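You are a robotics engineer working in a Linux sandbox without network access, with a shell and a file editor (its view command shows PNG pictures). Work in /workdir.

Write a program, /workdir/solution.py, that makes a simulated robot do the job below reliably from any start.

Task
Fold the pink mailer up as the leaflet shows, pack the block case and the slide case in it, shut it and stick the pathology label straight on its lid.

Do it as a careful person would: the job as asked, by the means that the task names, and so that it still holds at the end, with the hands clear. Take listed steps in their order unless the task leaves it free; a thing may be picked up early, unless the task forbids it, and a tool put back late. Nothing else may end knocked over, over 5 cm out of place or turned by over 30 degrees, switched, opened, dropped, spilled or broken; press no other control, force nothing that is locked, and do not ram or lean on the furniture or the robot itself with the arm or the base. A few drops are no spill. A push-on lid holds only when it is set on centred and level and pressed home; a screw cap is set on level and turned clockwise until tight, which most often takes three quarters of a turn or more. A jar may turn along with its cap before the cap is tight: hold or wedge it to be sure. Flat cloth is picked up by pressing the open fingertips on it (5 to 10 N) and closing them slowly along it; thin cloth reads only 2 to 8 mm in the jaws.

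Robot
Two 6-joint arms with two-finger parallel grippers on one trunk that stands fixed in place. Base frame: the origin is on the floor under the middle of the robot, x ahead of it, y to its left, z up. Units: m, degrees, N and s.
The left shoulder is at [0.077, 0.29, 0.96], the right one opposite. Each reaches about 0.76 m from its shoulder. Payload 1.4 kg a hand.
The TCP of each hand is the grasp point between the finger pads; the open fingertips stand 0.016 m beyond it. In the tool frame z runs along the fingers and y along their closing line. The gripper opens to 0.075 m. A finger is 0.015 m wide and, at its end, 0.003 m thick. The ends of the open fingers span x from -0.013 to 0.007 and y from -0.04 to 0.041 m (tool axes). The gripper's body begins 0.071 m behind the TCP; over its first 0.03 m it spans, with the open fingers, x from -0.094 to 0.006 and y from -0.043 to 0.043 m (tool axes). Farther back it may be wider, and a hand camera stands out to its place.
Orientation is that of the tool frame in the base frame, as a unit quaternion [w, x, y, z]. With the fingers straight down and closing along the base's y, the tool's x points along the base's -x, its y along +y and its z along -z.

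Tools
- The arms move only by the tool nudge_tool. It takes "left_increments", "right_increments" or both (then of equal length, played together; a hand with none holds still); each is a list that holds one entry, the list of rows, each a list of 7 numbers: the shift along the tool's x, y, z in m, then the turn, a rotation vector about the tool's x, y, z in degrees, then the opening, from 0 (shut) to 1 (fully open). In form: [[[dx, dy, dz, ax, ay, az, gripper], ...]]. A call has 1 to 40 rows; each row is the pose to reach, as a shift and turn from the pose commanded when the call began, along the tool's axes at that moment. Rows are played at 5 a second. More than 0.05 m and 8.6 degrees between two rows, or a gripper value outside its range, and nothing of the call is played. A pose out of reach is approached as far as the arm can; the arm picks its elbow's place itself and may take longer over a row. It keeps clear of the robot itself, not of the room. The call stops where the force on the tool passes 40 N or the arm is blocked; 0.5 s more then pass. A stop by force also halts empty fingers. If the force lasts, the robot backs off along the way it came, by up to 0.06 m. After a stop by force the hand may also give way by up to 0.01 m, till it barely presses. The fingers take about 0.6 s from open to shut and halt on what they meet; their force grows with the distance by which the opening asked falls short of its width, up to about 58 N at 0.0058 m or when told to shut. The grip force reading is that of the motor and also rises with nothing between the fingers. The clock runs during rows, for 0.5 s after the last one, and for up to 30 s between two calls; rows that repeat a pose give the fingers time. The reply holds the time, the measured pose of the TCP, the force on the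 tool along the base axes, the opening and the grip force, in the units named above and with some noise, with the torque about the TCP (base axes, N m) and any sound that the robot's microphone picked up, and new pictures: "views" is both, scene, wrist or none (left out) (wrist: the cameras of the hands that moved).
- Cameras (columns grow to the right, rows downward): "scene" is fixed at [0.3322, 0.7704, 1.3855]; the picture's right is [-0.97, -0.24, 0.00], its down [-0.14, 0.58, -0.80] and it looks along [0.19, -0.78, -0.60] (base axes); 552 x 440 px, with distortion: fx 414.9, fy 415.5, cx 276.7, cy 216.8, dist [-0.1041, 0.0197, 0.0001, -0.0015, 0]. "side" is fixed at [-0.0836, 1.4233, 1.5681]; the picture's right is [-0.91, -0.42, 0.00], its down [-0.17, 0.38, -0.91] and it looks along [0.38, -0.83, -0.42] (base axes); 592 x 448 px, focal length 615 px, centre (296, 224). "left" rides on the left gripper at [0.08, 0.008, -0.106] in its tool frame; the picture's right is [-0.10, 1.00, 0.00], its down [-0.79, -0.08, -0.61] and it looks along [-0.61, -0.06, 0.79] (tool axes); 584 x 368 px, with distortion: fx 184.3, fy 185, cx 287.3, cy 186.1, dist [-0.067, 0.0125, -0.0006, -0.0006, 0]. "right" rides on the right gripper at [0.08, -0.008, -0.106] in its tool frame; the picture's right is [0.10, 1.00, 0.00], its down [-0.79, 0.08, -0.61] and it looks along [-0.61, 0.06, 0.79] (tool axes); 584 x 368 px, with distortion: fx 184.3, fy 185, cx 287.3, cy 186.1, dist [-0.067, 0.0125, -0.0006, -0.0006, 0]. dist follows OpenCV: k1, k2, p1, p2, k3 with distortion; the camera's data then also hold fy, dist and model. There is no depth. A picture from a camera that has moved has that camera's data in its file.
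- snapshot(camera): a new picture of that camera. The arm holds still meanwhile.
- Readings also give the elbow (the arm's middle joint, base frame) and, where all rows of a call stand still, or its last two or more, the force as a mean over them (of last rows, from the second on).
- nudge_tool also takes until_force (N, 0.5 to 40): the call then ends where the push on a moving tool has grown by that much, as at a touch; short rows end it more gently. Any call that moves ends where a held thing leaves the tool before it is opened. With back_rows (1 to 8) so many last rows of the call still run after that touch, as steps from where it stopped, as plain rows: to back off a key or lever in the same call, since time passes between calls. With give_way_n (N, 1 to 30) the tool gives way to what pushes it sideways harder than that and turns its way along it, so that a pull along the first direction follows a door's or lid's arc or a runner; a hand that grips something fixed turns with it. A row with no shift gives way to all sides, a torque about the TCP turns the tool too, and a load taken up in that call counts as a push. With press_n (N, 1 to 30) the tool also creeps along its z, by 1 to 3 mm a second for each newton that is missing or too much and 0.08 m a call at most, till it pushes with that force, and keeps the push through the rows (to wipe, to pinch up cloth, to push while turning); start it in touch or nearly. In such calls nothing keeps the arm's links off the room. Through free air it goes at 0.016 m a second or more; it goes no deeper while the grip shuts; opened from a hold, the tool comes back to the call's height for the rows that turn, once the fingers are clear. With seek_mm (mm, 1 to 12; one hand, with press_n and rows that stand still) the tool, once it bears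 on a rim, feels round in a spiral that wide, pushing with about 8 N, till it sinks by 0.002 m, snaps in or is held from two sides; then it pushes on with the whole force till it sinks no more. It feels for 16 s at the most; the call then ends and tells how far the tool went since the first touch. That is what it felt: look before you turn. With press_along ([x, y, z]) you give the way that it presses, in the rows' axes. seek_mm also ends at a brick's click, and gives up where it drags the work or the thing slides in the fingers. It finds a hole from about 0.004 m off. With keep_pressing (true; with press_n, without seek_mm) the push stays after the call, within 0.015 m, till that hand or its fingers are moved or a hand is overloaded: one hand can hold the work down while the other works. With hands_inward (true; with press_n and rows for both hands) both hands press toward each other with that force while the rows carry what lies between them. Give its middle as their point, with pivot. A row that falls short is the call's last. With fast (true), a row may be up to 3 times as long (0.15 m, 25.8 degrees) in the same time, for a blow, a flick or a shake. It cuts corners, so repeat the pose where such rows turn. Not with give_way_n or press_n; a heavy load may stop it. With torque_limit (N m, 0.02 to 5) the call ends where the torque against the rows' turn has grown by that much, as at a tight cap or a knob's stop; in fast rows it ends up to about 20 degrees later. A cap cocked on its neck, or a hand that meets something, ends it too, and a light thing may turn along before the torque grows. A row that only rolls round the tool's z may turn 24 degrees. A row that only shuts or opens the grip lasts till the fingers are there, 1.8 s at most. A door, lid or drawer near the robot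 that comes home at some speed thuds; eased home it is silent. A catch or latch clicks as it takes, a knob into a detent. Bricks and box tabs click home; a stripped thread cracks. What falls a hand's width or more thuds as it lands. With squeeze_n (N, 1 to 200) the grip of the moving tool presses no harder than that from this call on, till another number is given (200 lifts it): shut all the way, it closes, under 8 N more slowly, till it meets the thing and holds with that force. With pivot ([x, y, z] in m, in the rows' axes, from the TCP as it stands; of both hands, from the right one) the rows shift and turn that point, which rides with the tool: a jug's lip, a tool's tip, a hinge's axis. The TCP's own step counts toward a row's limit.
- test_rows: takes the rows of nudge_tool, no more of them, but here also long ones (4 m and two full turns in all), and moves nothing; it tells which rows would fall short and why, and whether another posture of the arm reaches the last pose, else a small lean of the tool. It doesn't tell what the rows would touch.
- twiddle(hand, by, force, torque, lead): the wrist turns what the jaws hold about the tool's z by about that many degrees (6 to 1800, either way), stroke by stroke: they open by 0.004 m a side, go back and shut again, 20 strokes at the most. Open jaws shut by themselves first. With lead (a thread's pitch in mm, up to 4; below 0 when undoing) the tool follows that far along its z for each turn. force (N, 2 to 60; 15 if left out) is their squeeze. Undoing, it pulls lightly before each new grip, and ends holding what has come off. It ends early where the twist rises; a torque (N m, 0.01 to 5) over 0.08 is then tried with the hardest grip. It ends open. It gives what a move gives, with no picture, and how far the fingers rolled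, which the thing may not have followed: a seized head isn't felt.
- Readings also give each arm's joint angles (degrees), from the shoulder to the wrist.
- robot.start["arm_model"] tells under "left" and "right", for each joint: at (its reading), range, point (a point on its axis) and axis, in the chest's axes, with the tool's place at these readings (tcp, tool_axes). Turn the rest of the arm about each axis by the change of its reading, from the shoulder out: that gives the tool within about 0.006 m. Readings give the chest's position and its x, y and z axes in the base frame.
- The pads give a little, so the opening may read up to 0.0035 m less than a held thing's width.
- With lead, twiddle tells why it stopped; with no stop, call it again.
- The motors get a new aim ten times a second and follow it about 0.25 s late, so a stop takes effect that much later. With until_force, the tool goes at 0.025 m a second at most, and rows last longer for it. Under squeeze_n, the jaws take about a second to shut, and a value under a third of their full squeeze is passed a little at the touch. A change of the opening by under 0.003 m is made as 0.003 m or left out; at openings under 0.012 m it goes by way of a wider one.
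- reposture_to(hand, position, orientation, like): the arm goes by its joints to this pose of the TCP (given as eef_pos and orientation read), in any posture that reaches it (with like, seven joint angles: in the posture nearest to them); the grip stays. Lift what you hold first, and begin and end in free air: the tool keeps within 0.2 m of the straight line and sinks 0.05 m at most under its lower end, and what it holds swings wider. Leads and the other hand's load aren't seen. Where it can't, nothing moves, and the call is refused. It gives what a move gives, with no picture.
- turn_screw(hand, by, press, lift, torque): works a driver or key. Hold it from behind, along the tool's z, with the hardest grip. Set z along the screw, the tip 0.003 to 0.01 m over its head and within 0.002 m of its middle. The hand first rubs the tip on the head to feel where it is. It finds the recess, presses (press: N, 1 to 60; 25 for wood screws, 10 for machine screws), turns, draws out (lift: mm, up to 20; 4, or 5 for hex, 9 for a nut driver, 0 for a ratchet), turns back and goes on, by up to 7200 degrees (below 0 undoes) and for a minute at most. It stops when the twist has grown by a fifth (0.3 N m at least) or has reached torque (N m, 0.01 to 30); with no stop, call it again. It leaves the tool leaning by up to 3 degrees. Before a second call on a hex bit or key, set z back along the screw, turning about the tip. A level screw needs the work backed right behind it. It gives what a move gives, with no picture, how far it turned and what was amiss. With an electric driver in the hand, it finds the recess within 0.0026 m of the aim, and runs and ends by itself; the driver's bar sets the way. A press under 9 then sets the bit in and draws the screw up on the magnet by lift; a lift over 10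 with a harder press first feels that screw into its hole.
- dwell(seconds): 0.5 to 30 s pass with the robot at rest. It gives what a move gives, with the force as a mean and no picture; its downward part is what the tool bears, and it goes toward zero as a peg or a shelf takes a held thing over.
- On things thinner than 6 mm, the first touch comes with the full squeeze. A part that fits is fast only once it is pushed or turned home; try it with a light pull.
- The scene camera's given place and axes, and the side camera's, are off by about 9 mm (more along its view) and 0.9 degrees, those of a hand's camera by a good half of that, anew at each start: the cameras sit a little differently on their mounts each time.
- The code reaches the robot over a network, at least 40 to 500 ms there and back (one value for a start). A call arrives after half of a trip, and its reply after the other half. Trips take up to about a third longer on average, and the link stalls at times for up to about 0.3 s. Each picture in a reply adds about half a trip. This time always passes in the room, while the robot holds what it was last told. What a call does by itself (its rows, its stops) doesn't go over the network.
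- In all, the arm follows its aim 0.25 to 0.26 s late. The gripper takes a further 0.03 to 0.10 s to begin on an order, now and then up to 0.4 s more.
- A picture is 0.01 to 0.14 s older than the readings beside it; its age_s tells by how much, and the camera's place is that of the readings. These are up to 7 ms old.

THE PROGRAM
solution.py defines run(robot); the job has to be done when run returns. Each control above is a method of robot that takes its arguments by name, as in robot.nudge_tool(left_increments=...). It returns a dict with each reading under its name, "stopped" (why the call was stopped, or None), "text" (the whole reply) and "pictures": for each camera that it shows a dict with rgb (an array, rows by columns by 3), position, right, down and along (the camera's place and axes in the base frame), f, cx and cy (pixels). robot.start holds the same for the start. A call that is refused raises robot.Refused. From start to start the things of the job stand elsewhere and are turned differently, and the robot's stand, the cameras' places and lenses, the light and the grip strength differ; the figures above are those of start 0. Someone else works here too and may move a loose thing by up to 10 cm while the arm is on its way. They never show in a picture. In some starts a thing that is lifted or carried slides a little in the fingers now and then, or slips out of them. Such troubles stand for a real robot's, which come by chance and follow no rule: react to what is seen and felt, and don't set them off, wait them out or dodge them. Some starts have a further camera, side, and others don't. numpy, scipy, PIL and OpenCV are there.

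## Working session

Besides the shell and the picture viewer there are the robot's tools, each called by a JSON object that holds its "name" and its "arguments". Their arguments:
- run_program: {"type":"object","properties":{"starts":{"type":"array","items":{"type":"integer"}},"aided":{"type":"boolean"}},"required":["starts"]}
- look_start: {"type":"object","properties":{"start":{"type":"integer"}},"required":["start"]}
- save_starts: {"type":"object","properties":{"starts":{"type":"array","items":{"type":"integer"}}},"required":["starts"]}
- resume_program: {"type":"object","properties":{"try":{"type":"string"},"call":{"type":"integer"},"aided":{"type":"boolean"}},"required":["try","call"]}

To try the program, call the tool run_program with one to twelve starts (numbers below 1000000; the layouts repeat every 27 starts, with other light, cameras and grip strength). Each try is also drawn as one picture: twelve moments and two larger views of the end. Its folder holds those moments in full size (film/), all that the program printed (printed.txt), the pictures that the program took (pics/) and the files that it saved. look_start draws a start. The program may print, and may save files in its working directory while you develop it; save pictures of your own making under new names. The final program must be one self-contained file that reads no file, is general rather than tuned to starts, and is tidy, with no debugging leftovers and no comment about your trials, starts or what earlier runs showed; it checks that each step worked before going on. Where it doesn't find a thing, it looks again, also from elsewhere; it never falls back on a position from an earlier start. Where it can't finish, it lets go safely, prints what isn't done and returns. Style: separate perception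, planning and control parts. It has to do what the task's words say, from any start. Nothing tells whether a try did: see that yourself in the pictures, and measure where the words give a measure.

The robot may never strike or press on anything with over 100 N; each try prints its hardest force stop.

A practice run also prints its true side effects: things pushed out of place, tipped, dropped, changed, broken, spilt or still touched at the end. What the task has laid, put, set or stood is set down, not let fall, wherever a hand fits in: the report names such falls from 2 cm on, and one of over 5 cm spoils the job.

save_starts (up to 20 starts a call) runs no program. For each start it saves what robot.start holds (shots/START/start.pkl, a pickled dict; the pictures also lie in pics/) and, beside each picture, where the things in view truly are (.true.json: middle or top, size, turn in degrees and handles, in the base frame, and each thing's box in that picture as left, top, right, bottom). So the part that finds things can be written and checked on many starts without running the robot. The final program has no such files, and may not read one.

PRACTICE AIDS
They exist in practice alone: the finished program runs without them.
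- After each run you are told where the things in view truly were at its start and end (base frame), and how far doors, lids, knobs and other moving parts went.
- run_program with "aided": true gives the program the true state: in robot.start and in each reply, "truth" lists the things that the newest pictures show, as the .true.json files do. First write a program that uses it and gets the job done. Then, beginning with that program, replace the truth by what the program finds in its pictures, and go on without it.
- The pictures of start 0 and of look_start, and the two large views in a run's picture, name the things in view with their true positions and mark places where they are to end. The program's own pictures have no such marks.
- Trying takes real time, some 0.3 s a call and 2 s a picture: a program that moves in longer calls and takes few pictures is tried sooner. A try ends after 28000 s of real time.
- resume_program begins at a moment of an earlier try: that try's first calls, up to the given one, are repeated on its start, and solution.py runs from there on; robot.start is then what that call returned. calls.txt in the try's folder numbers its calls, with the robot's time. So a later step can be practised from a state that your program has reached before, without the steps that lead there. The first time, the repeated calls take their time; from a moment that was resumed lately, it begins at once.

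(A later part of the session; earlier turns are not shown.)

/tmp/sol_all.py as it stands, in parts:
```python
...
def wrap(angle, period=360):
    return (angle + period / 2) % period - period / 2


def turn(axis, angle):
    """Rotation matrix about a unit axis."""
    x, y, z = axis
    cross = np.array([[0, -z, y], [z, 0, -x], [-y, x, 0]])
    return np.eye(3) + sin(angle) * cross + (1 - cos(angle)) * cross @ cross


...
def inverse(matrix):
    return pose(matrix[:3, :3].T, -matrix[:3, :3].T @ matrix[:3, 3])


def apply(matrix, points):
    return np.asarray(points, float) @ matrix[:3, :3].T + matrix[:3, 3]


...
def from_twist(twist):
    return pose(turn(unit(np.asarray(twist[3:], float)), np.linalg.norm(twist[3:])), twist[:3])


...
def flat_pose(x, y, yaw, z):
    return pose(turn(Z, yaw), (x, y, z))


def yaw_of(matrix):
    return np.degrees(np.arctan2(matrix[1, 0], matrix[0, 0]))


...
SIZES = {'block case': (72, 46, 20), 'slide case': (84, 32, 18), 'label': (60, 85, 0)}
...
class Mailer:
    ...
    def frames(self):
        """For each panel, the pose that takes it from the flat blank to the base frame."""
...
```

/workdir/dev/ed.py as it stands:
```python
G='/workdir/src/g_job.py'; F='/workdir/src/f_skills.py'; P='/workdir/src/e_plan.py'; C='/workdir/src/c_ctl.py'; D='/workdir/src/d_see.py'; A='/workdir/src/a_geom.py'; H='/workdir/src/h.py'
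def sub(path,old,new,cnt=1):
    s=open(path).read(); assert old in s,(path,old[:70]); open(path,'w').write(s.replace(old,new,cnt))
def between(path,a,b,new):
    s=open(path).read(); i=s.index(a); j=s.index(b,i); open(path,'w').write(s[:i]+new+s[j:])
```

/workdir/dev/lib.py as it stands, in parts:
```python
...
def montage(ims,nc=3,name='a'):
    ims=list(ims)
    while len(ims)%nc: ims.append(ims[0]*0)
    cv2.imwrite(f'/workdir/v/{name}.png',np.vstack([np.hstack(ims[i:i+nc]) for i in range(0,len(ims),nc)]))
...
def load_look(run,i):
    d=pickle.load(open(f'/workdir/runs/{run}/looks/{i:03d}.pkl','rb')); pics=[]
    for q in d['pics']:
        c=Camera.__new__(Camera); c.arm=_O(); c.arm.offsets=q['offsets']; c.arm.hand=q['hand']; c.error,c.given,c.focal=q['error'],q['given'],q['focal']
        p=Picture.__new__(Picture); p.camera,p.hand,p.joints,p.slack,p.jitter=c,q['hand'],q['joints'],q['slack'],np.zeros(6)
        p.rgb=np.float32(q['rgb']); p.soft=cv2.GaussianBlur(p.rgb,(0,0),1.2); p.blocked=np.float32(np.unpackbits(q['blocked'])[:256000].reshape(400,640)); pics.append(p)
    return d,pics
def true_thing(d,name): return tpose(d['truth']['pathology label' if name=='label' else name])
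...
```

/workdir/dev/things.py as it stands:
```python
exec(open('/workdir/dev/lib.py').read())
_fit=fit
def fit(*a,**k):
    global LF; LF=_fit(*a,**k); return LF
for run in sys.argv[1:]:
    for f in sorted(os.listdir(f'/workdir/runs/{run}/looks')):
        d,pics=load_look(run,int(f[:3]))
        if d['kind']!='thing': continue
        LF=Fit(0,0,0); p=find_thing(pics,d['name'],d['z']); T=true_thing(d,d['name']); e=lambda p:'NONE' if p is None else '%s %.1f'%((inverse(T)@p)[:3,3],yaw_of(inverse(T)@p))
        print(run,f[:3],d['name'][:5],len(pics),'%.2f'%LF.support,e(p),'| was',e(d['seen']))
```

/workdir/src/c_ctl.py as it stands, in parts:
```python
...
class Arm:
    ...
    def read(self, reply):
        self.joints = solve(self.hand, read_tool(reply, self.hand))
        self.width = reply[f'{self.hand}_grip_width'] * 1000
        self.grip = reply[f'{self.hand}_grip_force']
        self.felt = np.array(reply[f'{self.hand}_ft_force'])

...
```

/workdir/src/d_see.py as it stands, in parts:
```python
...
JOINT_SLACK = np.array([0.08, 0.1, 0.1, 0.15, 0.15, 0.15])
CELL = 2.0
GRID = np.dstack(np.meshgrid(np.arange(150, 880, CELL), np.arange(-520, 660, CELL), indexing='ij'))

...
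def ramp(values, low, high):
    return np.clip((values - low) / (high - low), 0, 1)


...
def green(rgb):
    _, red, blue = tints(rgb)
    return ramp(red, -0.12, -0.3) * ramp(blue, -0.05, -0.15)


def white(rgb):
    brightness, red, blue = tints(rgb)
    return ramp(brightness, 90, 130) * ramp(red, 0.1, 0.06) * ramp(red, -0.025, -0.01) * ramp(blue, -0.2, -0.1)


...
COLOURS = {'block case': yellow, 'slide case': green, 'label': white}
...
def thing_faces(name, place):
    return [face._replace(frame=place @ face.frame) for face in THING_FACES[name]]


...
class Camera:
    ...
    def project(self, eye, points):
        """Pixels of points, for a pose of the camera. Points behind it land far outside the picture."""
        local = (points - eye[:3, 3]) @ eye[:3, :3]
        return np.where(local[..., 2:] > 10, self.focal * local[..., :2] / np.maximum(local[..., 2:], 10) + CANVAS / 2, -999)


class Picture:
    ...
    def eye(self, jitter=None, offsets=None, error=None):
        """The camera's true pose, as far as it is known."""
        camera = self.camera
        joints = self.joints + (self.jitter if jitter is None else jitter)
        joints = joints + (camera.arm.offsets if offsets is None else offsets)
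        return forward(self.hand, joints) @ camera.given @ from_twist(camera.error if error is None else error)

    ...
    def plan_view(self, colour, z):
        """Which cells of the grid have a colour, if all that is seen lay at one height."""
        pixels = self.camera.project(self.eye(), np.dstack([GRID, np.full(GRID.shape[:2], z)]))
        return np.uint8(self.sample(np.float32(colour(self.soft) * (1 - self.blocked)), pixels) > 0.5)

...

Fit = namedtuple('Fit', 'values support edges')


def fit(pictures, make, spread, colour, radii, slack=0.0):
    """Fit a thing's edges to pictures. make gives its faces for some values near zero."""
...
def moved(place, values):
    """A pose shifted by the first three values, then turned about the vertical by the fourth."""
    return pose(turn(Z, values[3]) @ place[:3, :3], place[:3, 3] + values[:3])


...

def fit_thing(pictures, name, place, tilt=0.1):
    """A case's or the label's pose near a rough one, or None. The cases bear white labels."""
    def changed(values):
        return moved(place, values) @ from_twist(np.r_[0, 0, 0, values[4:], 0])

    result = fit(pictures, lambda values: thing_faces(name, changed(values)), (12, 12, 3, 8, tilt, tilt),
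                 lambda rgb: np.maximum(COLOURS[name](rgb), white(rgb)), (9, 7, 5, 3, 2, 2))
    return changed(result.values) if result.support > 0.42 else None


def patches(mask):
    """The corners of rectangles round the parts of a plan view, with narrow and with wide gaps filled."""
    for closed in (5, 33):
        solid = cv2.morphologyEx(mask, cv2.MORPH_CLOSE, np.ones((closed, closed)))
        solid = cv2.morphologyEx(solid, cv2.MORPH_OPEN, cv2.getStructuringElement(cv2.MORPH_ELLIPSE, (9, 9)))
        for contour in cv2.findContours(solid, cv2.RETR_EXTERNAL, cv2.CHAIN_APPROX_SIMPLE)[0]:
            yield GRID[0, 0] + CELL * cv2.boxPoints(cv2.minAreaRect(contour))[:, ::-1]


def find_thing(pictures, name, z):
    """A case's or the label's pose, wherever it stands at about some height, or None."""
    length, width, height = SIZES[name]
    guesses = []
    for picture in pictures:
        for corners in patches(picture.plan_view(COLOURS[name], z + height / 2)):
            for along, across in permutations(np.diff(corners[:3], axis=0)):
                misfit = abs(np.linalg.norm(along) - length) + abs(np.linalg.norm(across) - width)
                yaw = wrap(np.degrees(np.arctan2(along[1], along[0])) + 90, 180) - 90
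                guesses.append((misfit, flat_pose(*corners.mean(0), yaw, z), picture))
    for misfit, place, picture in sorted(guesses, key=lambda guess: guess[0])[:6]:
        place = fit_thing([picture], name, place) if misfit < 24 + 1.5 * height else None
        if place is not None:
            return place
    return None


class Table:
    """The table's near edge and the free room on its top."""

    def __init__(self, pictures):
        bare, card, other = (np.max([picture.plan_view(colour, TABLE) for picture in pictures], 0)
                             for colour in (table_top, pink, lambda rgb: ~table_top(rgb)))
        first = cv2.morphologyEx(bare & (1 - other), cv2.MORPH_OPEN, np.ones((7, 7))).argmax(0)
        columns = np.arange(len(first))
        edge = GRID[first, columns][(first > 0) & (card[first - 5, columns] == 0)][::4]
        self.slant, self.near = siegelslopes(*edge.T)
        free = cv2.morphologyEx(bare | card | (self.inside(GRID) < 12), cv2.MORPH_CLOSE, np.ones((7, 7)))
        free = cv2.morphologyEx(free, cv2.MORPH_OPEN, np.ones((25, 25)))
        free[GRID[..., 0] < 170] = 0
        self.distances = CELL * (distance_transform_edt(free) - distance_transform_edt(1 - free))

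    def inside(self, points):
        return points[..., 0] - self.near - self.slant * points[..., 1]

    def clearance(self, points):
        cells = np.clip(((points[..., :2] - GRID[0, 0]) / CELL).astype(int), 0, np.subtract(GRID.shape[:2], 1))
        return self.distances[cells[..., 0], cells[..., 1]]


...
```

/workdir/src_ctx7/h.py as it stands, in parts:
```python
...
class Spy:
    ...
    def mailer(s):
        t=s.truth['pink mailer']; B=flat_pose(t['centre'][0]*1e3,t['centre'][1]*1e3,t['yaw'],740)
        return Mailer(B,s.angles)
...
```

```bash
cd /workdir; cat src/e_plan.py
```

```text
# ----------------------------------------------------------------------------------------------
# Planning
# ----------------------------------------------------------------------------------------------

UPRIGHT = np.array([[0, -1, 0], [-1, 0, 0], [0, 0, -1.0]])
PARK = {hand: pose(DOWN, (310, -340 * SIDES[hand], 930)) for hand in HANDS}
FLAT_HELD = ('floor', 'left outer', 'right outer')
SHANK = np.tile(FINGER_CLOUD[:, 2] < 2, 2)
LIFT_LEANS = ((0, 12), (0, 22), (12, 22), (20, 26))
LIFT_GAP = 42.0
CREASE_MOMENT = 1.45
NO_LOAD = np.zeros((0, 3))
SQUARE = -90
BLANK_PLACE, BOX_PLACE = (413, 45), (410, 20)
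PRESS_SPOTS = [('lid', 0, 165), ('tuck', 0, 242), ('back', 0, 83), ('front', 0, -80), ('floor', 0, 0)] + [
    (f'{side} {name}', sign * x, y) for side, sign in SIDES.items()
    for name, x, y in (('inner', 184, 0), ('outer', 115, 0), ('front ear', 102, -80), ('back ear', 102, 80), ('wing', 95, 170))]

# A moment of some work: the hand's place, the mailer's shape and the panels that are touched.
Scene = namedtuple('Scene', 'way mailer touched')


def aim(back=0.0, right=0.0, spin=0.0):
    """A tool rotation in the mailer's frame: fingers down and closing along x, then spun about
    the vertical, then pointed toward the lid and toward the right by so many degrees."""
    return turn(Y, -right) @ turn(X, back) @ turn(Z, spin) @ UPRIGHT


def facing(hand, back, inward, spin):
    """The same in the base frame, mirrored for the left hand."""
    return turn(Z, SQUARE) @ aim(back, -SIDES[hand] * inward, SIDES[hand] * spin)


def reaching(rotation, point, with_point=TIP):
    """The tool's pose that brings a point of the tool to a point in space."""
    return pose(rotation, point - rotation @ with_point)


def backed_off(tool, distance):
    return shifted(tool, -distance * tool[:3, 2])


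def viewpoint(rotation, target, distance):
    """The tool's pose from which its camera has a point, so far off, well clear of the fingers."""
    return reaching(rotation, target, np.array([80 - distance * sin(14), 0, distance * cos(14) - 106]))


def finger_point(rotation, facing, gap, depth=0.0):
    """The point of the tool, so far up the fingers, that meets a flap first when moved a given way.

    With open jaws it lies on the trailing finger's pad, with shut jaws on the leading side."""
    z = TIP[2] - depth
    back, thickness = np.interp(z, FINGER_Z, FINGER_BACK), np.interp(z, FINGER_Z, FINGER_THICKNESS)
    along, across = facing @ rotation[:, :2]
    y = -np.sign(across) * gap / 2 if gap else np.clip(20 * across, -thickness, thickness)
    return np.array([np.clip(TIP[0] + 40 * along, back, 7), y, z])


def block_cloud(size):
    """Points all over a block that stands on the origin."""
    steps = [np.linspace(-half, half, int(half / 4) + 2) for half in np.divide(size, 2)]
    return np.array(list(product(*steps))) + (0, 0, size[2] / 2)


def crease_moment(name):
    """The moment in N mm that it takes to fold a crease."""
    _, _, (x, y, _), outline = PANELS[name]
    return CREASE_MOMENT * np.ptp(outline @ (y, -x))


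def rest_angle(angle):
    """Where a crease comes to rest after a short fold to an angle."""
    return 0.55 * (angle - 11)


def footprint(mailer):
    """Points along the edges of the card that lies low, in the mailer's frame."""
    points = np.vstack([apply(frame, np.pad(sheet.points[::4], ((0, 0), (0, 1))))
                        for frame, sheet, _ in mailer_faces(Mailer(pose(), mailer.angles))])
    return points[points[:, 2] < 60]


def placed(points, places):
    """Where points lie on the table for each (x, y, yaw)."""
    places = np.asarray(places, float)[..., None]
    spots = (points[:, 0] + 1j * points[:, 1]) * np.exp(1j * np.radians(places[..., 2, :]))
    return np.stack([spots.real + places[..., 0, :], spots.imag + places[..., 1, :]], -1)


def place_of(mailer):
    return np.r_[mailer.place[:2, 3], yaw_of(mailer.place)]


def working_room(table, mailer, places):
    """For each place, the room that is left for the mailer and for the fingers that lift its flaps."""
    landings = [(0, -130 if mailer.angles['front'] < 25 else -60, 0)]
    landings += [(228 * sign, -15, 0) for side, sign in SIDES.items() if mailer.angles[f'{side} outer'] < 45]
    clear = table.clearance(placed(np.vstack([footprint(mailer), landings]), places)).min(-1) - 5
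    return np.minimum(clear, table.inside(placed(np.array(landings), places)).min(-1))


def working_place(table, mailer):
    """The place nearest to the arms' middle that has room to work, or else the roomiest."""
    wished = BOX_PLACE if mailer.angles['left outer'] > 80 else BLANK_PLACE
    places = np.array(list(product(wished[0] + np.arange(0, 160, 5), wished[1] + np.arange(0, 240, 5), [SQUARE])))
    lack = np.maximum(8 - working_room(table, mailer, places), 0)
    return places[np.argmin(np.linalg.norm(places[:, :2] - wished, axis=1) + 20 * lack)]


def next_stop(table, mailer, target):
    """The first stop on a way that slides and turns the blank to a target, clear of other things."""
    start, points, balance = place_of(mailer), footprint(mailer), np.array([[0, 45.0]])
    clear = min(12, table.clearance(placed(points, start)).min())
    inside = min(60, table.inside(placed(balance, start)).min())
    short = wrap(target[2] - start[2])
    ways = [np.array([start, (*target[:2], start[2] + short)])]
    for swing, x, y, shares in product((short, short - np.copysign(360, short)), range(340, 560, 20), range(-20, 360, 20),
                                       ((0, 1), (0.5, 0.5))):
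        ways.append(np.array([start, *((x, y, start[2] + share * swing) for share in shares), (*target[:2], start[2] + swing)]))

    def lengths(way):
        return np.linalg.norm(np.diff(way, axis=0) * (1, 1, 2.5), axis=1)

    def cost(way):
        places = np.vstack([np.linspace(a, b, int(length / 20) + 2) for a, b, length in zip(way, way[1:], lengths(way))])
        lack = max(clear - table.clearance(placed(points, places)).min(), inside - table.inside(placed(balance, places)).min(), 0)
        return lengths(way).sum() + 50 * (lengths(way) > 12).sum() + 60 * lack

    way = min(ways, key=cost)
    return next((stop for stop, length in zip(way[1:], lengths(way)) if length > 12), way[-1])


class Swing:
    """The way of a finger that folds a flap about its crease from behind."""

    def __init__(self, mailer, name, spot, rotation, gap=0.0, anchor=None, sway=0.0):
        parent, hinge, outward, _ = PANELS[name]
        frame = mailer.frames()[parent]
        self.mailer, self.name, self.gap, self.sway = mailer, name, gap, sway
        self.rotation = mailer.place[:3, :3] @ rotation
        self.outward, self.up = frame[:3, :3] @ outward, frame[:3, 2]
        self.length = (np.r_[spot, 0] - hinge) @ outward
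        self.foot = apply(frame, (*spot, 0)) - self.length * self.outward
        self.moment = crease_moment(name)
        line = outward if anchor is None else np.r_[np.subtract(spot, anchor), 0]
        self.skew = frame[:3, :3] @ (line / (line @ outward) - outward)

    def tool(self, out, up, depth=0.0, facing=None):
        point = finger_point(self.rotation, -self.outward if facing is None else facing, self.gap, depth)
        return reaching(self.rotation, self.foot + out * self.outward + up * self.up, point)

    def tip(self, tool):
        """How far out from the crease, and how high, the fingertip stands."""
        offset = apply(tool, finger_point(self.rotation, -self.outward, self.gap)) - self.foot
        return offset @ self.outward, offset @ self.up

    def bearing(self, tool):
        out, up = self.tip(tool)
        return np.degrees(np.arctan2(up, out))

    def way(self, angle, radius=None, depth=0.0, inward=0.0, load=1.0, step=7.0):
        """The finger, so far up from its tip, behind the flap: folding it and pushing toward the crease."""
        radius = radius or self.length
        along = cos(angle) * self.outward + sin(angle) * self.up
        across = cos(angle) * self.up - sin(angle) * self.outward
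        tool = self.tool(radius * cos(angle) + HALF_CARD * sin(angle),
                         HALF_CARD + radius * sin(angle) + (min(load, 1) * self.sway - HALF_CARD) * cos(angle),
                         depth, None if self.gap else across)
        return Way(tool, self.gap, load * self.moment / radius * across - inward * (along + self.skew), step)

    def rolling(self, angle, depth, **options):
        """Like way, but so that nothing slides: the flap's edge rests so far up the finger
        until the flap has passed the finger's slope, and from there on the tip pushes."""
        slope = np.degrees(np.arctan2(-self.rotation[:, 2] @ self.up, -self.rotation[:, 2] @ self.outward))
        if angle < slope:
            return self.way(angle, depth=depth, inward=2 * (1 - angle / slope), **options)
        hinge = np.cross(self.outward, self.up)
        slant = self.rotation[:, 2] @ hinge
        way = self.way(angle, self.length - depth * np.sqrt(1 - slant ** 2), **options)
        return way._replace(tool=shifted(way.tool, depth * slant * hinge))

    def scene(self, way, angle):
        return Scene(way, self.mailer.folded({self.name: angle}), (self.name,))

    def catching(self, push, angle, *touched):
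        """The scenes in which the flat flap is caught by its edge and bent to an angle."""
        return [self.scene(self.way(a, inward=push), a)._replace(touched=(self.name, *touched)) for a in (angle, 0)]


class Stance:
    """A hand's pose, with what is needed to judge the room around it."""

    def __init__(self, arm, tool, gap=0.0, force=NO_FORCE, load=NO_LOAD):
        hand = arm.hand
        self.hand, self.tool, self.gap, self.force = hand, tool, gap, force
        self.joint_room = joint_room(hand, tool)
        if self.joint_room < -6:
            return
        joints = solve(hand, tool)
        self.command = forward(hand, joints - arm.offsets + (yielding(hand, joints, force) if force.any() else 0))
        self.joint_room = min(self.joint_room + 3, joint_room(hand, self.command))
        self.cloud = apply(tool, np.vstack([hand_cloud(gap), load]))
        self.centres = arm_spheres(hand, tool)[:13]

    def room_beside(self, other):
        if min(self.joint_room, other.joint_room) < -6:
            return -50.0
        room = arms_apart({self.hand: self.command, other.hand: other.command})
        room = max(room - 36, (room - 5) / 5)
        if apart(self.tool, other.tool)[0] > 450:
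            return room
        for first, second in ((self, other), (other, self)):
            tree = cKDTree(first.cloud)
            room = min(room, (tree.query(second.centres)[0] - RADII[:13]).min())
        return min(room, tree.query(self.cloud, distance_upper_bound=60)[0].min() - 8, 50)


class Planner:
    """Judges poses and finds ways through free air."""

    def __init__(self, arms):
        self.arms = arms
        self.obstacles = {}
        self.caution = 0

    def avoid(self, name, place):
        """Keep the hands off a case, or off the label and the feeder under it."""
        half_size = np.divide(SIZES[name], 2)
        self.obstacles[name] = shifted(place, half_size[2] * Z), half_size
        if name == 'label':
            self.obstacles['feeder'] = place @ pose(position=(0, 40, -37)), np.array([50, 55, 37])

    def stance(self, hand):
        arm = self.arms[hand]
        return Stance(arm, arm.goal, arm.gap, arm.force)

    def rooms(self, stance, mailer, other, touching):
        if stance.joint_room < -6:
            return [stance.joint_room - 20]
        cloud, fingers = stance.cloud, 2 * len(FINGER_CLOUD)
        rooms = [3 * stance.joint_room, off_trunk(stance.hand, stance.command),
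                 mailer.distance(stance.centres[-7:]) - 20, stance.room_beside(other or self.stance(OTHER[stance.hand]))]
        if touching is None:
            rooms += [cloud[:, 2].min() - mailer.place[2, 3], mailer.distance(cloud)]
        else:
            rooms += [cloud[fingers:, 2].min() - mailer.place[2, 3], mailer.distance(cloud[fingers:]),
                      2 * mailer.distance(cloud[:fingers][SHANK], touching) + 3]
        return rooms + [(abs(apply(inverse(place), cloud)) - half_size).max(1).min()
                        for place, half_size in self.obstacles.values()]

    def room(self, stance, mailer, other=None, touching=None):
        """The least room around a hand, in mm. The fingers may touch the panels named."""
        return min(self.rooms(stance, mailer, other, touching))

    def trial(self, hand, scenes):
        """The room in each scene of some work, with the other hand where it is."""
        for way, mailer, touched in scenes:
            yield self.room(Stance(self.arms[hand], *way[:3]), mailer, None, touched)

    def choose(self, options, trial, enough=14):
        """The first option with room enough in all that trial yields for it, else the roomiest."""
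        most, best = -np.inf, None
        for option in options:
            least = np.inf
            for room in trial(*option):
                least = min(least, room)
                if least <= most:
                    break
            else:
                most, best = least, option
            if most >= enough + self.caution:
                break
        if most < 0:
            raise Failure('there is no room for the hands')
        return best

    def stroke(self, table, mailer, stop):
        """How far toward a stop both hands can drag the blank, and their poses row by row."""
        start, z = place_of(mailer), mailer.place[2, 3]
        spots = [np.array([x, y, CARD]) for name, x, y in PRESS_SPOTS if mailer.point(name, x, y)[2] < z + CARD]

        def moment(share, lean, *pair):
            place = flat_pose(*(start + share * (stop - start)), z)
            return place, {hand: reaching(facing(hand, 20, lean, 0), apply(place, spot))
                           for hand, spot in zip(HANDS, pair)}

        def worth(share, lean, *pair):
            tips = placed(np.array(pair), np.linspace(start, start + share * (stop - start), 5))
            if table.inside(tips).min() < 18 or (tips[:, 0, 1] - tips[:, 1, 1]).min() < 90:
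                return 0
            stretch = np.linalg.norm(tips - [shoulder(hand)[:2] for hand in HANDS], axis=2).max()
            return 400 + 200 * share + min(np.linalg.norm(pair[0] - pair[1]), 300) - 0.5 * stretch - lean

        def trial(share, *option):
            for part in (0, share, share / 2):
                place, tools = moment(part, *option)
                left, right = (Stance(self.arms[hand], shifted(tool, 5 * Z)) for hand, tool in tools.items())
                yield min(self.room(one, Mailer(place, mailer.angles), other, PANELS) for one, other in ((left, right), (right, left)))

        most = min(1, 65 / (abs(stop[2] - start[2]) + 1))
        options = [(share * most, lean, *pair) for share, lean, pair in product((1, 0.7, 0.4), (20, 38), permutations(spots, 2))]
        options = sorted((option for option in options if worth(*option)), key=lambda option: -worth(*option))
        share, *option = self.choose(options[:150], trial, enough=10)
        count = int(share * np.linalg.norm((stop - start) * (1, 1, 3)) / 9) + 3
        return moment(share, *option)[0], [moment(part, *option)[1] for part in np.linspace(0, share, count)]

    def joint_line(self, hand, start, end):
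        first, last = solve(hand, start), solve(hand, end)
        count = int(max(apart(start, end)[0] / 35, abs(last - first).max() / 6.5)) + 1
        return [forward(hand, first + (last - first) * (step + 1) / count) for step in range(count)]

    def route(self, hand, goal, gap, mailer, load=NO_LOAD):
        """Ways from where the hand is to a goal, around whatever stands between."""
        arm = self.arms[hand]
        if joint_room(hand, goal) < -6:
            raise Failure(f'a place is out of the {hand} arm\'s reach')
        wide = max(gap, arm.gap, arm.width)

        def raised(tool, rise):
            for back in (0, 30, 60, 100):
                above = shifted(tool, rise * Z + back * unit((shoulder(hand) - tool[:3, 3]) * (1, 1, 0)))
                if joint_room(hand, above) > 0:
                    return [above]
            return []

        detours = [[]] + [raised(arm.goal, first) + middle + raised(goal, second)
                          for middle in ([], [PARK[hand]])
                          for first, second in ((40, 40), (0, 90), (90, 0), (90, 90), (160, 160))]
        detours += [[backed_off(arm.goal, 60), *detour] for detour in detours[:5]
                    if joint_room(hand, backed_off(arm.goal, 60)) > 0]
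        other = self.stance(OTHER[hand])

        def room_at(tool):
            return self.room(Stance(self.arms[hand], tool, wide, load=load), mailer, other)

        enough = min(14, room_at(arm.goal) - 1, room_at(goal) - 1)
        best = (-np.inf, None)
        for detour in detours:
            stops = [arm.goal, *detour, goal]
            tools = [tool for a, b in zip(stops, stops[1:]) for tool in self.joint_line(hand, a, b)]
            room = min(map(room_at, tools))
            if room > best[0]:
                best = (room, tools)
            if room >= enough:
                break
        if best[0] < min(enough, 2):
            raise Failure(f'no free way for the {hand} hand')
        return [Way(tool, gap, NO_FORCE, rows=1) for tool in best[1]]
```

```bash
cd /workdir; cat > dev/t1.py <<'E'
exec(open('/workdir/dev/lib.py').read())
ims=[]
for i in (7,8,9,11,15,16,17,18):
    d,pics=load_look('064_start20',i); p=pics[0]; T=true_thing(d,'slide case')
    c=p.camera.project(p.eye(),T[:3,3]); 
    im=np.clip(p.rgb,0,255)[...,::-1].astype(np.uint8); g=green(p.soft)
    x,y=np.clip(c.astype(int),(70,50),(570,350))
    a=cv2.resize(im[y-50:y+50,x-70:x+70],None,fx=2.5,fy=2.5,interpolation=cv2.INTER_CUBIC); b=cv2.resize(np.uint8(np.dstack([white(p.soft),g,p.blocked*.5])[y-50:y+50,x-70:x+70]*255),None,fx=2.5,fy=2.5)
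    ims+= [a[::-1,::-1],b[::-1,::-1]]
    print(i,T[:3,3],c)
montage(ims,4)
E
python3 dev/t1.py
```

```text
7 [ 492. -240.  748.] [323.6 145.7]
8 [ 492. -240.  748.] [327.2 121.2]
9 [ 492. -240.  748.] [293.5 111.7]
11 [ 492. -240.  748.] [385.3 154.1]
15 [399.  74. 743.] [325.3 117.7]
16 [399.  74. 743.] [324.2 120.8]
17 [399.  74. 743.] [321.4 113.6]
18 [399.  74. 743.] [324.  119.5]
```

View /workdir/v/a.png

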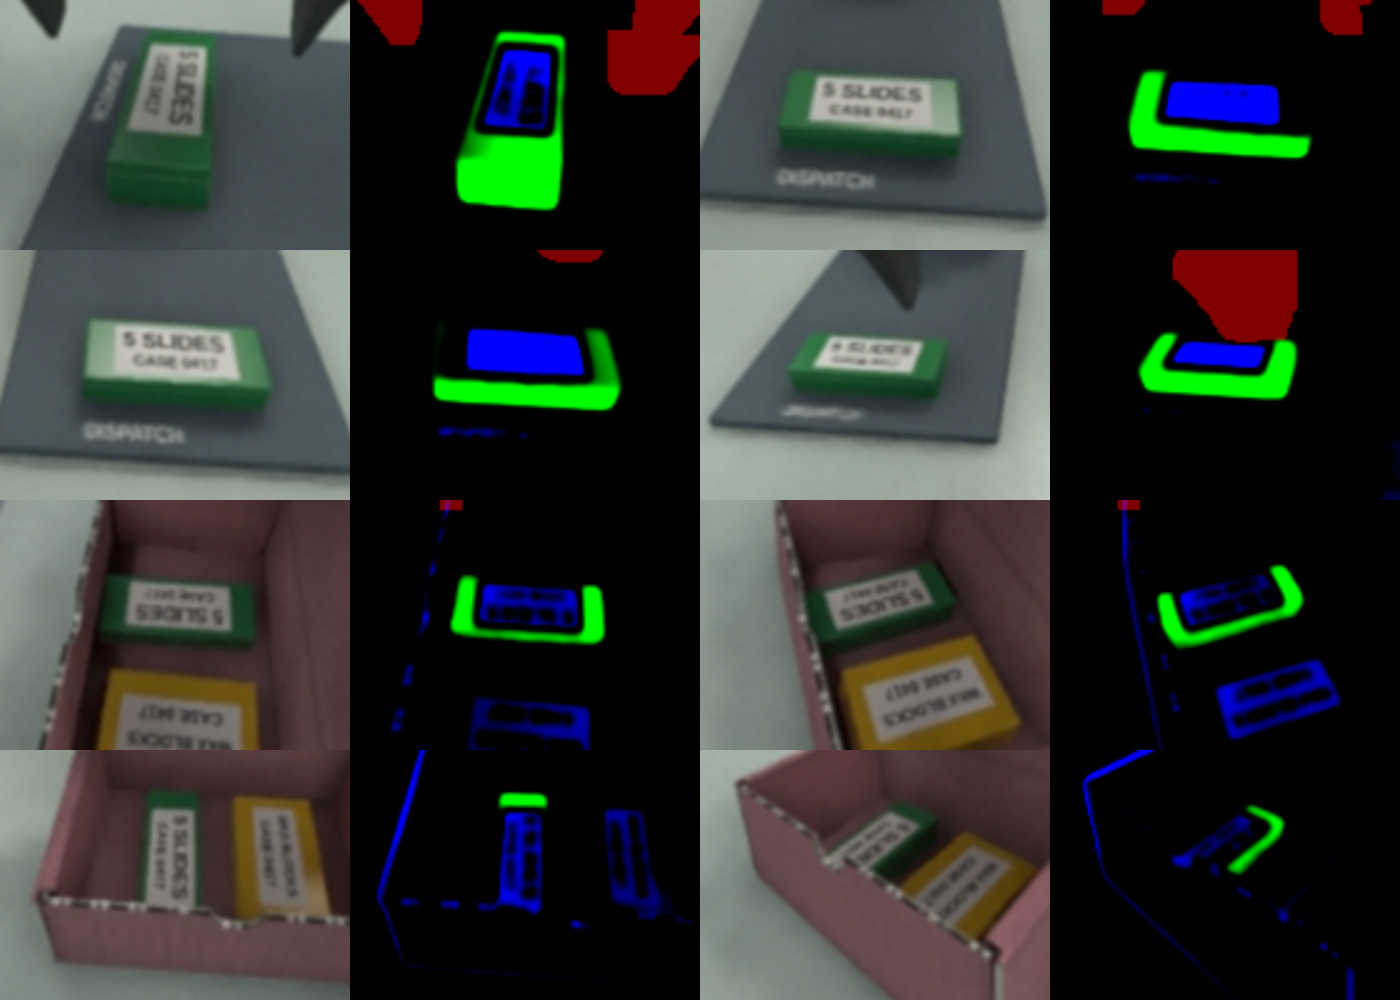

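```bash
cd /workdir; cat > /tmp/e.py <<'E'
exec(open('/workdir/dev/ed.py').read())
between(D,'def patches(mask):','class Table:','''def patches(mask):
    """The outlines of a plan view's parts: of the broad ones, of those with wide gaps, and of thin frames."""
    for closed, opened in ((5, 9), (33, 9), (9, 3)):
        solid = cv2.morphologyEx(mask, cv2.MORPH_CLOSE, np.ones((closed, closed)))
        solid = cv2.morphologyEx(solid, cv2.MORPH_OPEN, cv2.getStructuringElement(cv2.MORPH_ELLIPSE, (opened, opened)))
        for contour in cv2.findContours(solid, cv2.RETR_EXTERNAL, cv2.CHAIN_APPROX_SIMPLE)[0]:
            yield GRID[0, 0] + CELL * contour[:, 0, ::-1]


def enclosure(outline, z):
    """The pose, length and width of the tightest rectangle round an outline."""
    def turned(yaw):
        return outline @ turn(Z, yaw)[:2, :2]

    yaw = min(range(-90, 90), key=lambda yaw: np.ptp(turned(yaw), axis=0) @ (1, 1.02))
    middle = turn(Z, yaw)[:2, :2] @ (turned(yaw).min(0) + turned(yaw).max(0)) / 2
    return flat_pose(*middle, yaw, z), np.ptp(turned(yaw), axis=0)


def find_thing(pictures, name, z):
    """A case's or the label's pose, wherever it stands at about some height, or None."""
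    *size, height = SIZES[name]
    guesses = []
    for picture in pictures:
        for outline in patches(picture.plan_view(COLOURS[name], z + height / 2)):
            place, extent = enclosure(outline, z)
            guesses += [(abs(extent[::order] - size).sum(), flat_pose(*place[:2, 3], wrap(yaw_of(place) + spin + 90, 180) - 90, z), picture)
                        for order, spin in ((1, 0), (-1, 90))]
    for misfit, place, picture in sorted(guesses, key=lambda guess: guess[0])[:8]:
        place = fit_thing([picture], name, place) if misfit < 24 + 1.5 * height else None
        if place is not None:
            return place
    return None


def lies_in(picture, name, mailer):
    """Whether a picture shows a case on the box's floor."""
    z = mailer.place[2, 3] + SIZES[name][2]
    spots = GRID[picture.plan_view(COLOURS[name], z) > 0]
    local = apply(inverse(mailer.place), np.pad(spots, ((0, 0), (0, 1))))
    return (abs(local[:, :2]) < (78, 52)).all(1).sum() * CELL ** 2 > 250


''')
E
python3 /tmp/e.py; ls runs | tail -12; for r in runs/05[5-9]* runs/06*; do [ -d $r/looks ] && echo -n "$(basename $r) "; done; echo; time python3 dev/things.py $(for r in runs/05[5-9]* runs/06*; do [ -d $r/looks ] && basename $r; done) | awk '!/NONE \| was NONE/ || NR<60' | head -90
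```

```text
058_start1
058_start17
058_start2
058_start20
058_start4
059_start20
059_start4
060_start20
061_start20
062_start20
063_start20
064_start20
056_start17 056_start20 058_start0 058_start1 058_start17 058_start2 058_start20 058_start4 059_start20 059_start4 062_start20 063_start20 064_start20 
056_start17 001 block 6 0.70 [-2.5 -4.1  2.6] -1.0 | was [-2.5 -4.1  2.6] -1.1
056_start17 002 slide 6 0.58 [-2.4 -1.5 -0.7] -0.7 | was [-2.6  1.5 -0.8] -0.2
056_start17 003 label 6 0.78 [-2.3 -6.8  2.8] -0.6 | was [-10.3  -1.6   0.9] -0.5
056_start17 015 block 6 0.71 [ 6.  -5.1  0.5] -1.2 | was [ 5.9 -5.1  0.4] -1.2
056_start17 016 slide 6 0.57 [ 6.  -2.6 -2.2] -0.8 | was [ 3.3 -4.6 -2.1] -0.5
056_start17 017 label 6 0.78 [ 6.2 -6.8 -0.2] -0.8 | was [-4.1 -7.4 -0.4] -0.8
056_start20 001 block 6 0.69 [1.  0.9 0.2] 0.1 | was [1.1 0.9 0.3] 0.1
056_start20 002 slide 6 0.62 [ 0.5  1.4 -0.5] -0.0 | was NONE
056_start20 003 label 6 0.81 [ 0.9 -2.8  2.5] 0.1 | was NONE
056_start20 009 block 6 0.48 [-2.8  0.8 -1. ] -10.7 | was [ 1.6  1.1 -1.7] 0.0
056_start20 010 slide 6 0.61 [ 1.1  1.7 -2.5] -0.1 | was NONE
056_start20 011 label 6 0.81 [ 1.7 -2.7  0.4] 0.2 | was NONE
058_start0 001 block 6 0.84 [-3.1 -1.2 -0.6] -0.6 | was [-3.1 -1.2 -0.7] -0.6
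058_start0 002 slide 6 0.42 [-3.9 -0.4 -2.1] -0.6 | was [ 0.9  4.3 -3.1] 0.9
058_start0 003 label 6 0.75 [-5.5 -6.7  1.2] -0.6 | was [-5.2 -6.4  1.1] -0.6
058_start0 007 block 6 0.83 [ 5.   2.3 -4.7] -0.4 | was [ 5.   2.3 -4.7] -0.4
058_start0 008 slide 6 0.52 [ 3.4  0.7 -3.6] 0.5 | was [ 2.9  4.3 -4.6] 0.9
058_start0 009 label 6 0.80 [ 7.  -0.1 -2.7] 0.3 | was [-2.9 -4.5 -0.6] -0.5
058_start1 001 block 6 0.80 [-3.6 -4.2 -3.8] 0.4 | was [-3.5 -4.2 -3.8] 0.4
058_start1 002 slide 6 0.45 [-1.6 -7.5 -2.5] 2.3 | was [ 3.3 -0.1 -2.9] 1.4
058_start1 003 label 6 0.84 [ -2.  -10.8   1.3] 0.5 | was NONE
058_start1 009 block 6 0.80 [-1.5 -4.2 -6.4] 0.4 | was [-1.6 -4.2 -6.4] 0.4
058_start1 010 slide 6 0.45 [ 0.7 -7.8 -4.5] 2.4 | was [ 1.5 -4.4 -4. ] 1.4
058_start1 011 label 6 0.84 [ -0.2 -10.1  -1.7] 0.6 | was NONE
058_start1 012 label 1 0.00 NONE | was NONE
058_start1 013 label 1 0.29 NONE | was NONE
058_start1 014 label 1 0.55 [ -2.1 -12.5  -1.9] -0.2 | was [ -2.1 -12.5  -1.9] -0.1
058_start17 001 block 6 0.43 [-5.5 -1.4 -1.4] 0.5 | was [-2.5 -4.3  2.6] -1.0
058_start17 002 slide 6 0.59 [-2.2 -1.6 -0.8] -0.8 | was [-2.6  1.6 -0.9] -0.6
058_start17 003 label 6 0.78 [-2.2 -6.9  2.6] -0.5 | was [-9.2 -1.2  0.6] -1.0
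058_start17 015 block 6 0.44 [-2.3 -6.9 -2.8] 0.7 | was [ 6.6 -5.9  0.5] -1.2
058_start17 016 slide 6 0.59 [ 6.8 -3.2 -2.3] -1.0 | was [ 3.9 -4.7 -2.4] -1.0
058_start17 017 label 6 0.78 [ 7.  -7.4 -0.5] -0.8 | was [ 7.  -7.4 -0.5] -0.8
058_start2 001 block 6 0.76 [ 3.  11.5 -2.2] 0.5 | was [-1.9  8.8 -0. ] -0.2
058_start2 002 slide 6 0.51 [ 2.9 10.3 -1.6] 0.2 | was [ 2.3 10.4 -1. ] -0.1
058_start2 003 label 6 0.63 [-0.7  7.1  1.4] 0.5 | was [-2.6  6.5  2. ] 0.0
058_start2 007 block 6 0.72 [ 9.4 11.5 -4.7] -0.4 | was [ 9.3 11.5 -4.7] -0.4
058_start2 008 slide 6 0.51 [ 7.4  8.5 -5.5] -0.1 | was [ 6.8  8.7 -4.9] -0.5
058_start2 009 label 6 0.63 [11.3 10.2 -3.5] 0.0 | was [ 3.5  4.6 -1.2] -0.5
058_start20 001 block 6 0.70 [ 1.2  1.  -0. ] 0.0 | was [ 1.2  1.  -0.1] 0.0
058_start20 002 slide 6 0.61 [ 0.8  1.3 -0.4] 0.1 | was [ 0.9  1.4 -0.5] -0.0
058_start20 003 label 6 0.81 [ 1.3 -3.   2.6] 0.1 | was NONE
058_start20 007 block 6 0.69 [ 1.7  1.  -1.5] -0.1 | was [ 1.7  1.1 -1.6] -0.1
058_start20 008 slide 6 0.61 [ 1.3  1.5 -1.8] -0.1 | was NONE
058_start20 009 label 6 0.81 [ 2.  -3.   1.1] 0.1 | was NONE
058_start20 010 label 1 0.00 NONE | was NONE
058_start20 011 label 1 0.22 NONE | was NONE
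058_start20 012 label 1 0.71 [-1.1 -4.3  0.6] -0.6 | was [-1.1 -4.3  0.6] -0.5
058_start4 001 block 6 0.74 [-1.5 13.1 -0.7] -0.1 | was [-1.5 13.1 -0.7] -0.1
058_start4 002 slide 6 0.56 [-0.9 13.7  1. ] -0.3 | was [-0.9 13.5  0.7] -0.2
058_start4 003 label 6 0.79 [-0.5 12.1  3. ] 0.2 | was NONE
059_start20 001 block 6 0.45 [-0.3  3.6 -0.2] -15.0 | was [ 1.3  0.5 -0.1] -0.0
059_start20 002 slide 6 0.61 [ 0.7  1.  -0.7] -0.1 | was NONE
059_start20 003 label 6 0.81 [ 1.5 -3.3  2.3] 0.1 | was NONE
059_start20 007 block 6 0.47 [-6.   0.8 -0.5] -13.4 | was [ 1.1  1.2 -1.6] -0.0
059_start20 008 slide 6 0.61 [ 0.6  1.8 -2.2] 0.0 | was NONE
059_start20 009 label 6 0.81 [ 1.2 -2.7  0.9] 0.2 | was NONE
059_start20 010 slide 1 0.54 [ 2.5 -2.1 -0.7] -0.4 | was NONE
059_start20 011 slide 1 0.14 NONE | was NONE
059_start20 013 slide 1 0.52 [ 2.8  6.1 -4.3] -0.1 | was [ 2.3  5.6 -3.8] 0.1
059_start20 016 label 1 0.71 [-2.1 -4.6  0.5] -0.6 | was NONE
059_start20 018 label 1 0.81 [-3.4 -3.1  0.9] 0.5 | was NONE
059_start20 020 label 1 0.42 [144.6 161.2  -1.5] -93.0 | was NONE
059_start20 026 label 1 0.71 [-2.1 -4.6  0.5] -0.5 | was NONE
059_start20 028 label 1 0.82 [-3.6 -2.8  0.5] 0.4 | was NONE
059_start20 030 label 1 0.77 [ 1.7 -4.3  1.8] 0.6 | was NONE
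059_start20 035 label 1 0.45 [ 3.2 -1.7 -1.1] -0.9 | was [ 3.2 -1.6 -1.2] -0.4
059_start4 001 block 6 0.75 [-1.3 13.4 -0.5] -0.0 | was [-1.3 13.4 -0.5] 0.0
059_start4 002 slide 6 0.56 [-0.8 13.8  0.6] -0.4 | was [-0.7 13.7  0.7] -0.2
059_start4 003 label 6 0.79 [-0.5 12.4  3. ] 0.2 | was NONE
064_start20 003 block 1 0.76 [-0.2  0.  -2.6] -0.0 | was [-0.2  0.1 -2.7] -0.0
064_start20 006 block 1 0.84 [-2.5 -3.  -2.4] -0.5 | was [-2.5 -3.  -2.3] -0.4
064_start20 008 slide 1 0.42 [-1.2  3.8 -4.8] 0.8 | was NONE
064_start20 011 slide 1 0.62 [ 1.2  2.  -2.1] 0.4 | was [ 1.3  1.9 -2.1] 0.4
064_start20 012 slide 1 0.62 [-4.4 -1.5 -1.4] 0.2 | was [-4.4 -1.5 -1.5] 0.2
real	0m33.342s
user	0m28.585s
sys	0m2.188s
```

```bash
cd /workdir; cat > /tmp/e.py <<'E'
exec(open('/workdir/dev/ed.py').read())
sub(D,"    return ramp(red, -0.12, -0.3) * ramp(blue, -0.05, -0.15)","    return ramp(np.maximum(red, blue), -0.05, -0.085)")
between(D,'def fit_thing(','def patches(','''def fit_thing(pictures, name, place, tilt=0.1):
    """A case's or the label's pose near a rough one, and how well the pictures bear it out."""
    def changed(values):
        return moved(place, values) @ from_twist(np.r_[0, 0, 0, values[4:], 0])

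    def colour(rgb):
        return np.maximum(COLOURS[name](rgb), white(rgb))

    result = fit(pictures, lambda values: thing_faces(name, changed(values)), (12, 12, 3, 8, tilt, tilt), colour, (9, 7, 5, 3, 2, 2))
    for picture in pictures:
        picture.jitter = np.zeros(6)
    return Sighting(changed(result.values), result.support)


''')
sub(D,"Fit = namedtuple('Fit', 'values support edges')","Fit = namedtuple('Fit', 'values support edges')\nSighting = namedtuple('Sighting', 'place support')")
between(D,"    for misfit, place, picture in sorted(guesses",'def lies_in(','''    guesses = sorted((guess for guess in guesses if guess[0] < 24 + 1.5 * height), key=lambda guess: guess[0])
    best = max((fit_thing([picture], name, place) for _, place, picture in guesses[:10]),
               key=lambda sighting: sighting.support, default=Sighting(None, 0))
    return best.place if best.support > CLEARLY else None


''')
sub(D,"CELL = 2.0\n","CLEARLY = 0.45\nCELL = 2.0\n")
E
python3 /tmp/e.py; cat > dev/things.py <<'E'
exec(open('/workdir/dev/lib.py').read())
_ft=fit_thing
def fit_thing(*a,**k):
    r=_ft(*a,**k); S.append(r.support); return r
for run in sys.argv[1:]:
    for f in sorted(os.listdir(f'/workdir/runs/{run}/looks')):
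        d,pics=load_look(run,int(f[:3]))
        if d['kind']!='thing': continue
        S=[]; t=time.time(); p=find_thing(pics,d['name'],d['z']); T=true_thing(d,d['name']); e=lambda p:'NONE' if p is None else '%s %.1f'%((inverse(T)@p)[:3,3],yaw_of(inverse(T)@p))
        print(run[:3],run[9:],f[:3],d['name'][:5],len(pics),'%.2f'%max(S,default=0),len(S),'%.1fs'%(time.time()-t),e(p))
E
time python3 dev/things.py 056_start17 058_start0 058_start1 058_start2 058_start4 059_start20 064_start20 | awk '!/ 0 0.[0-9]s NONE/' | paste - - | column -t -s$'\t'
```

```text
bash: column: command not found

real	0m31.635s
user	0m28.470s
sys	0m1.335s
```

```bash
cd /workdir; python3 dev/things.py 056_start17 058_start0 058_start1 058_start2 058_start4 059_start20 064_start20 | awk '!/ 0 0.[0-9]s NONE/' | tr -s ' ' | paste - - 
```

```text
056 17 001 block 6 0.75 10 0.4s [-0.1 5.6 -2.6] 0.6	056 17 002 slide 6 0.82 9 0.4s [-2.3 -1.5 -0.3] -0.7
056 17 003 label 6 0.78 6 0.8s [-2.3 -6.8 2.8] -0.6	056 17 015 block 6 0.75 10 0.7s [ 3. -2.1 -3. ] 0.4
056 17 016 slide 6 0.82 9 0.5s [ 6.1 -2.6 -1.7] -0.8	056 17 017 label 6 0.78 6 1.0s [ 6.1 -6.8 -0.2] -0.8
058 0 001 block 6 0.84 10 0.4s [-3.1 -1.2 -0.7] -0.6	058 0 002 slide 6 0.54 10 0.4s [ 2.2 4.9 -4.2] 0.2
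058 0 003 label 6 0.80 10 1.0s [-0.3 -4.4 2.3] 0.1	058 0 007 block 6 0.83 10 0.5s [ 5. 2.3 -4.7] -0.4
058 0 008 slide 6 0.54 10 1.0s [ 3.6 0.8 -3.7] 0.2	058 0 009 label 6 0.80 10 1.1s [ 7. -0.1 -2.7] 0.3
058 1 001 block 6 0.80 10 0.5s [-3.6 -4.2 -3.8] 0.4	058 1 002 slide 6 0.55 10 0.5s [-1.6 -4.8 -2.6] -0.5
058 1 003 label 6 0.84 10 1.0s [ -2. -10.8 1.3] 0.5	058 1 009 block 6 0.80 10 0.5s [-1.4 -4.6 -6.4] 0.4
058 1 010 slide 6 0.55 9 0.5s [ 0.8 -5.3 -4.4] -0.4	058 1 011 label 6 0.84 10 0.9s [ -0.2 -10.1 -1.7] 0.6
058 1 012 label 1 0.25 3 0.2s NONE	058 1 013 label 1 0.29 1 0.1s NONE
058 1 014 label 1 0.55 3 0.2s [ -2.1 -12.5 -1.9] -0.2	058 2 001 block 6 0.76 10 0.5s [ 3. 11.5 -2.2] 0.5
058 2 002 slide 6 0.74 10 0.5s [ 0.5 10.3 1. ] 1.5	058 2 003 label 6 0.78 10 1.1s [-2.6 6.5 2. ] 0.0
058 2 007 block 6 0.75 10 0.6s [ 7.9 9.2 -5.1] 0.0	058 2 008 slide 6 0.74 10 0.5s [ 5.7 8.5 -3.3] 1.0
058 2 009 label 6 0.78 10 1.0s [ 3.4 4.5 -1.1] -0.5	058 4 001 block 6 0.74 10 0.5s [-1.5 13.1 -0.7] -0.1
058 4 002 slide 6 0.69 10 0.5s [-0.8 13.3 0.9] -0.1	058 4 003 label 6 0.79 10 1.1s [-0.5 12.1 3. ] 0.2
059 20 001 block 6 0.71 10 0.5s [ 1.3 0.6 -0.1] -0.0	059 20 002 slide 6 0.83 10 0.5s [ 0.8 1.1 -0.3] -0.2
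059 20 003 label 6 0.81 9 1.1s [ 1.5 -3.3 2.3] 0.1	059 20 007 block 6 0.70 10 0.6s [ 1.1 1.2 -1.5] -0.0
059 20 008 slide 6 0.84 10 0.6s [ 0.7 1.8 -1.7] -0.1	059 20 009 label 6 0.81 9 1.0s [ 1.2 -2.7 0.9] 0.2
059 20 010 slide 1 0.56 3 0.1s [ 2.5 -2.1 -0.7] -0.4	059 20 011 slide 1 0.57 2 0.1s [ 0.1 4.4 -5.1] -0.0
059 20 013 slide 1 0.54 3 0.1s [ 2.7 6. -4.3] -0.1	059 20 014 label 1 0.25 3 0.2s NONE
059 20 015 label 1 0.38 3 0.2s NONE	059 20 016 label 1 0.71 4 0.2s [-2.1 -4.6 0.5] -0.6
059 20 017 label 1 0.33 2 0.1s NONE	059 20 018 label 1 0.81 1 0.2s [-3.4 -3.1 0.9] 0.5
059 20 019 label 1 0.00 1 0.1s NONE	059 20 020 label 1 0.75 4 0.2s [ 2.1 -4.5 1.5] 0.5
059 20 025 label 1 0.41 4 0.2s NONE	059 20 026 label 1 0.71 2 0.2s [-2.1 -4.6 0.5] -0.5
059 20 027 label 1 0.32 2 0.1s NONE	059 20 028 label 1 0.82 6 0.4s [-3.6 -2.8 0.5] 0.4
059 20 029 label 1 0.20 1 0.1s NONE	059 20 030 label 1 0.77 5 0.3s [ 1.7 -4.3 1.8] 0.6
059 20 034 label 1 0.03 1 0.1s NONE	059 20 035 label 1 0.46 3 0.2s [ 3.2 -1.7 -1.1] -0.4
064 20 003 block 1 0.76 4 0.2s [-0.2 0. -2.6] -0.0	064 20 006 block 1 0.84 7 0.3s [-2.5 -3. -2.4] -0.5
064 20 007 slide 1 0.73 3 0.1s [-2.1 -0.5 -1.8] 0.1	064 20 008 slide 1 0.54 2 0.1s [-1.3 4.1 -5.1] 0.6
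064 20 009 slide 1 0.61 2 0.1s [ 0.1 3.8 -5.3] 0.1	064 20 011 slide 1 0.64 3 0.1s [ 1.3 1.9 -2. ] 0.5
064 20 012 slide 1 0.71 4 0.2s [-4.4 -1.5 -1.5] 0.3	064 20 015 slide 1 0.54 2 0.1s [-1.7 -1.1 -1. ] -0.4
064 20 016 slide 1 0.43 2 0.2s NONE	064 20 017 slide 1 0.41 1 0.1s NONE
064 20 018 slide 1 0.14 1 0.1s NONE	064 20 020 slide 1 0.30 1 0.1s NONE
064 20 021 slide 1 0.30 1 0.1s NONE	064 20 024 slide 1 0.22 1 0.1s NONE
064 20 025 slide 1 0.28 1 0.1s NONE	064 20 029 slide 1 0.30 1 0.1s NONE
064 20 030 slide 1 0.27 1 0.1s NONE	064 20 034 slide 1 0.12 1 0.1s NONE
064 20 038 slide 1 0.30 1 0.1s NONE	064 20 042 slide 1 0.35 1 0.1s NONE
064 20 043 slide 1 0.42 1 0.1s NONE	064 20 047 slide 1 0.29 1 0.1s NONE
064 20 048 slide 1 0.29 3 0.1s NONE	064 20 051 slide 1 0.28 1 0.1s NONE
064 20 052 slide 1 0.47 1 0.1s [0.1 3.6 2.8] -2.6	
```

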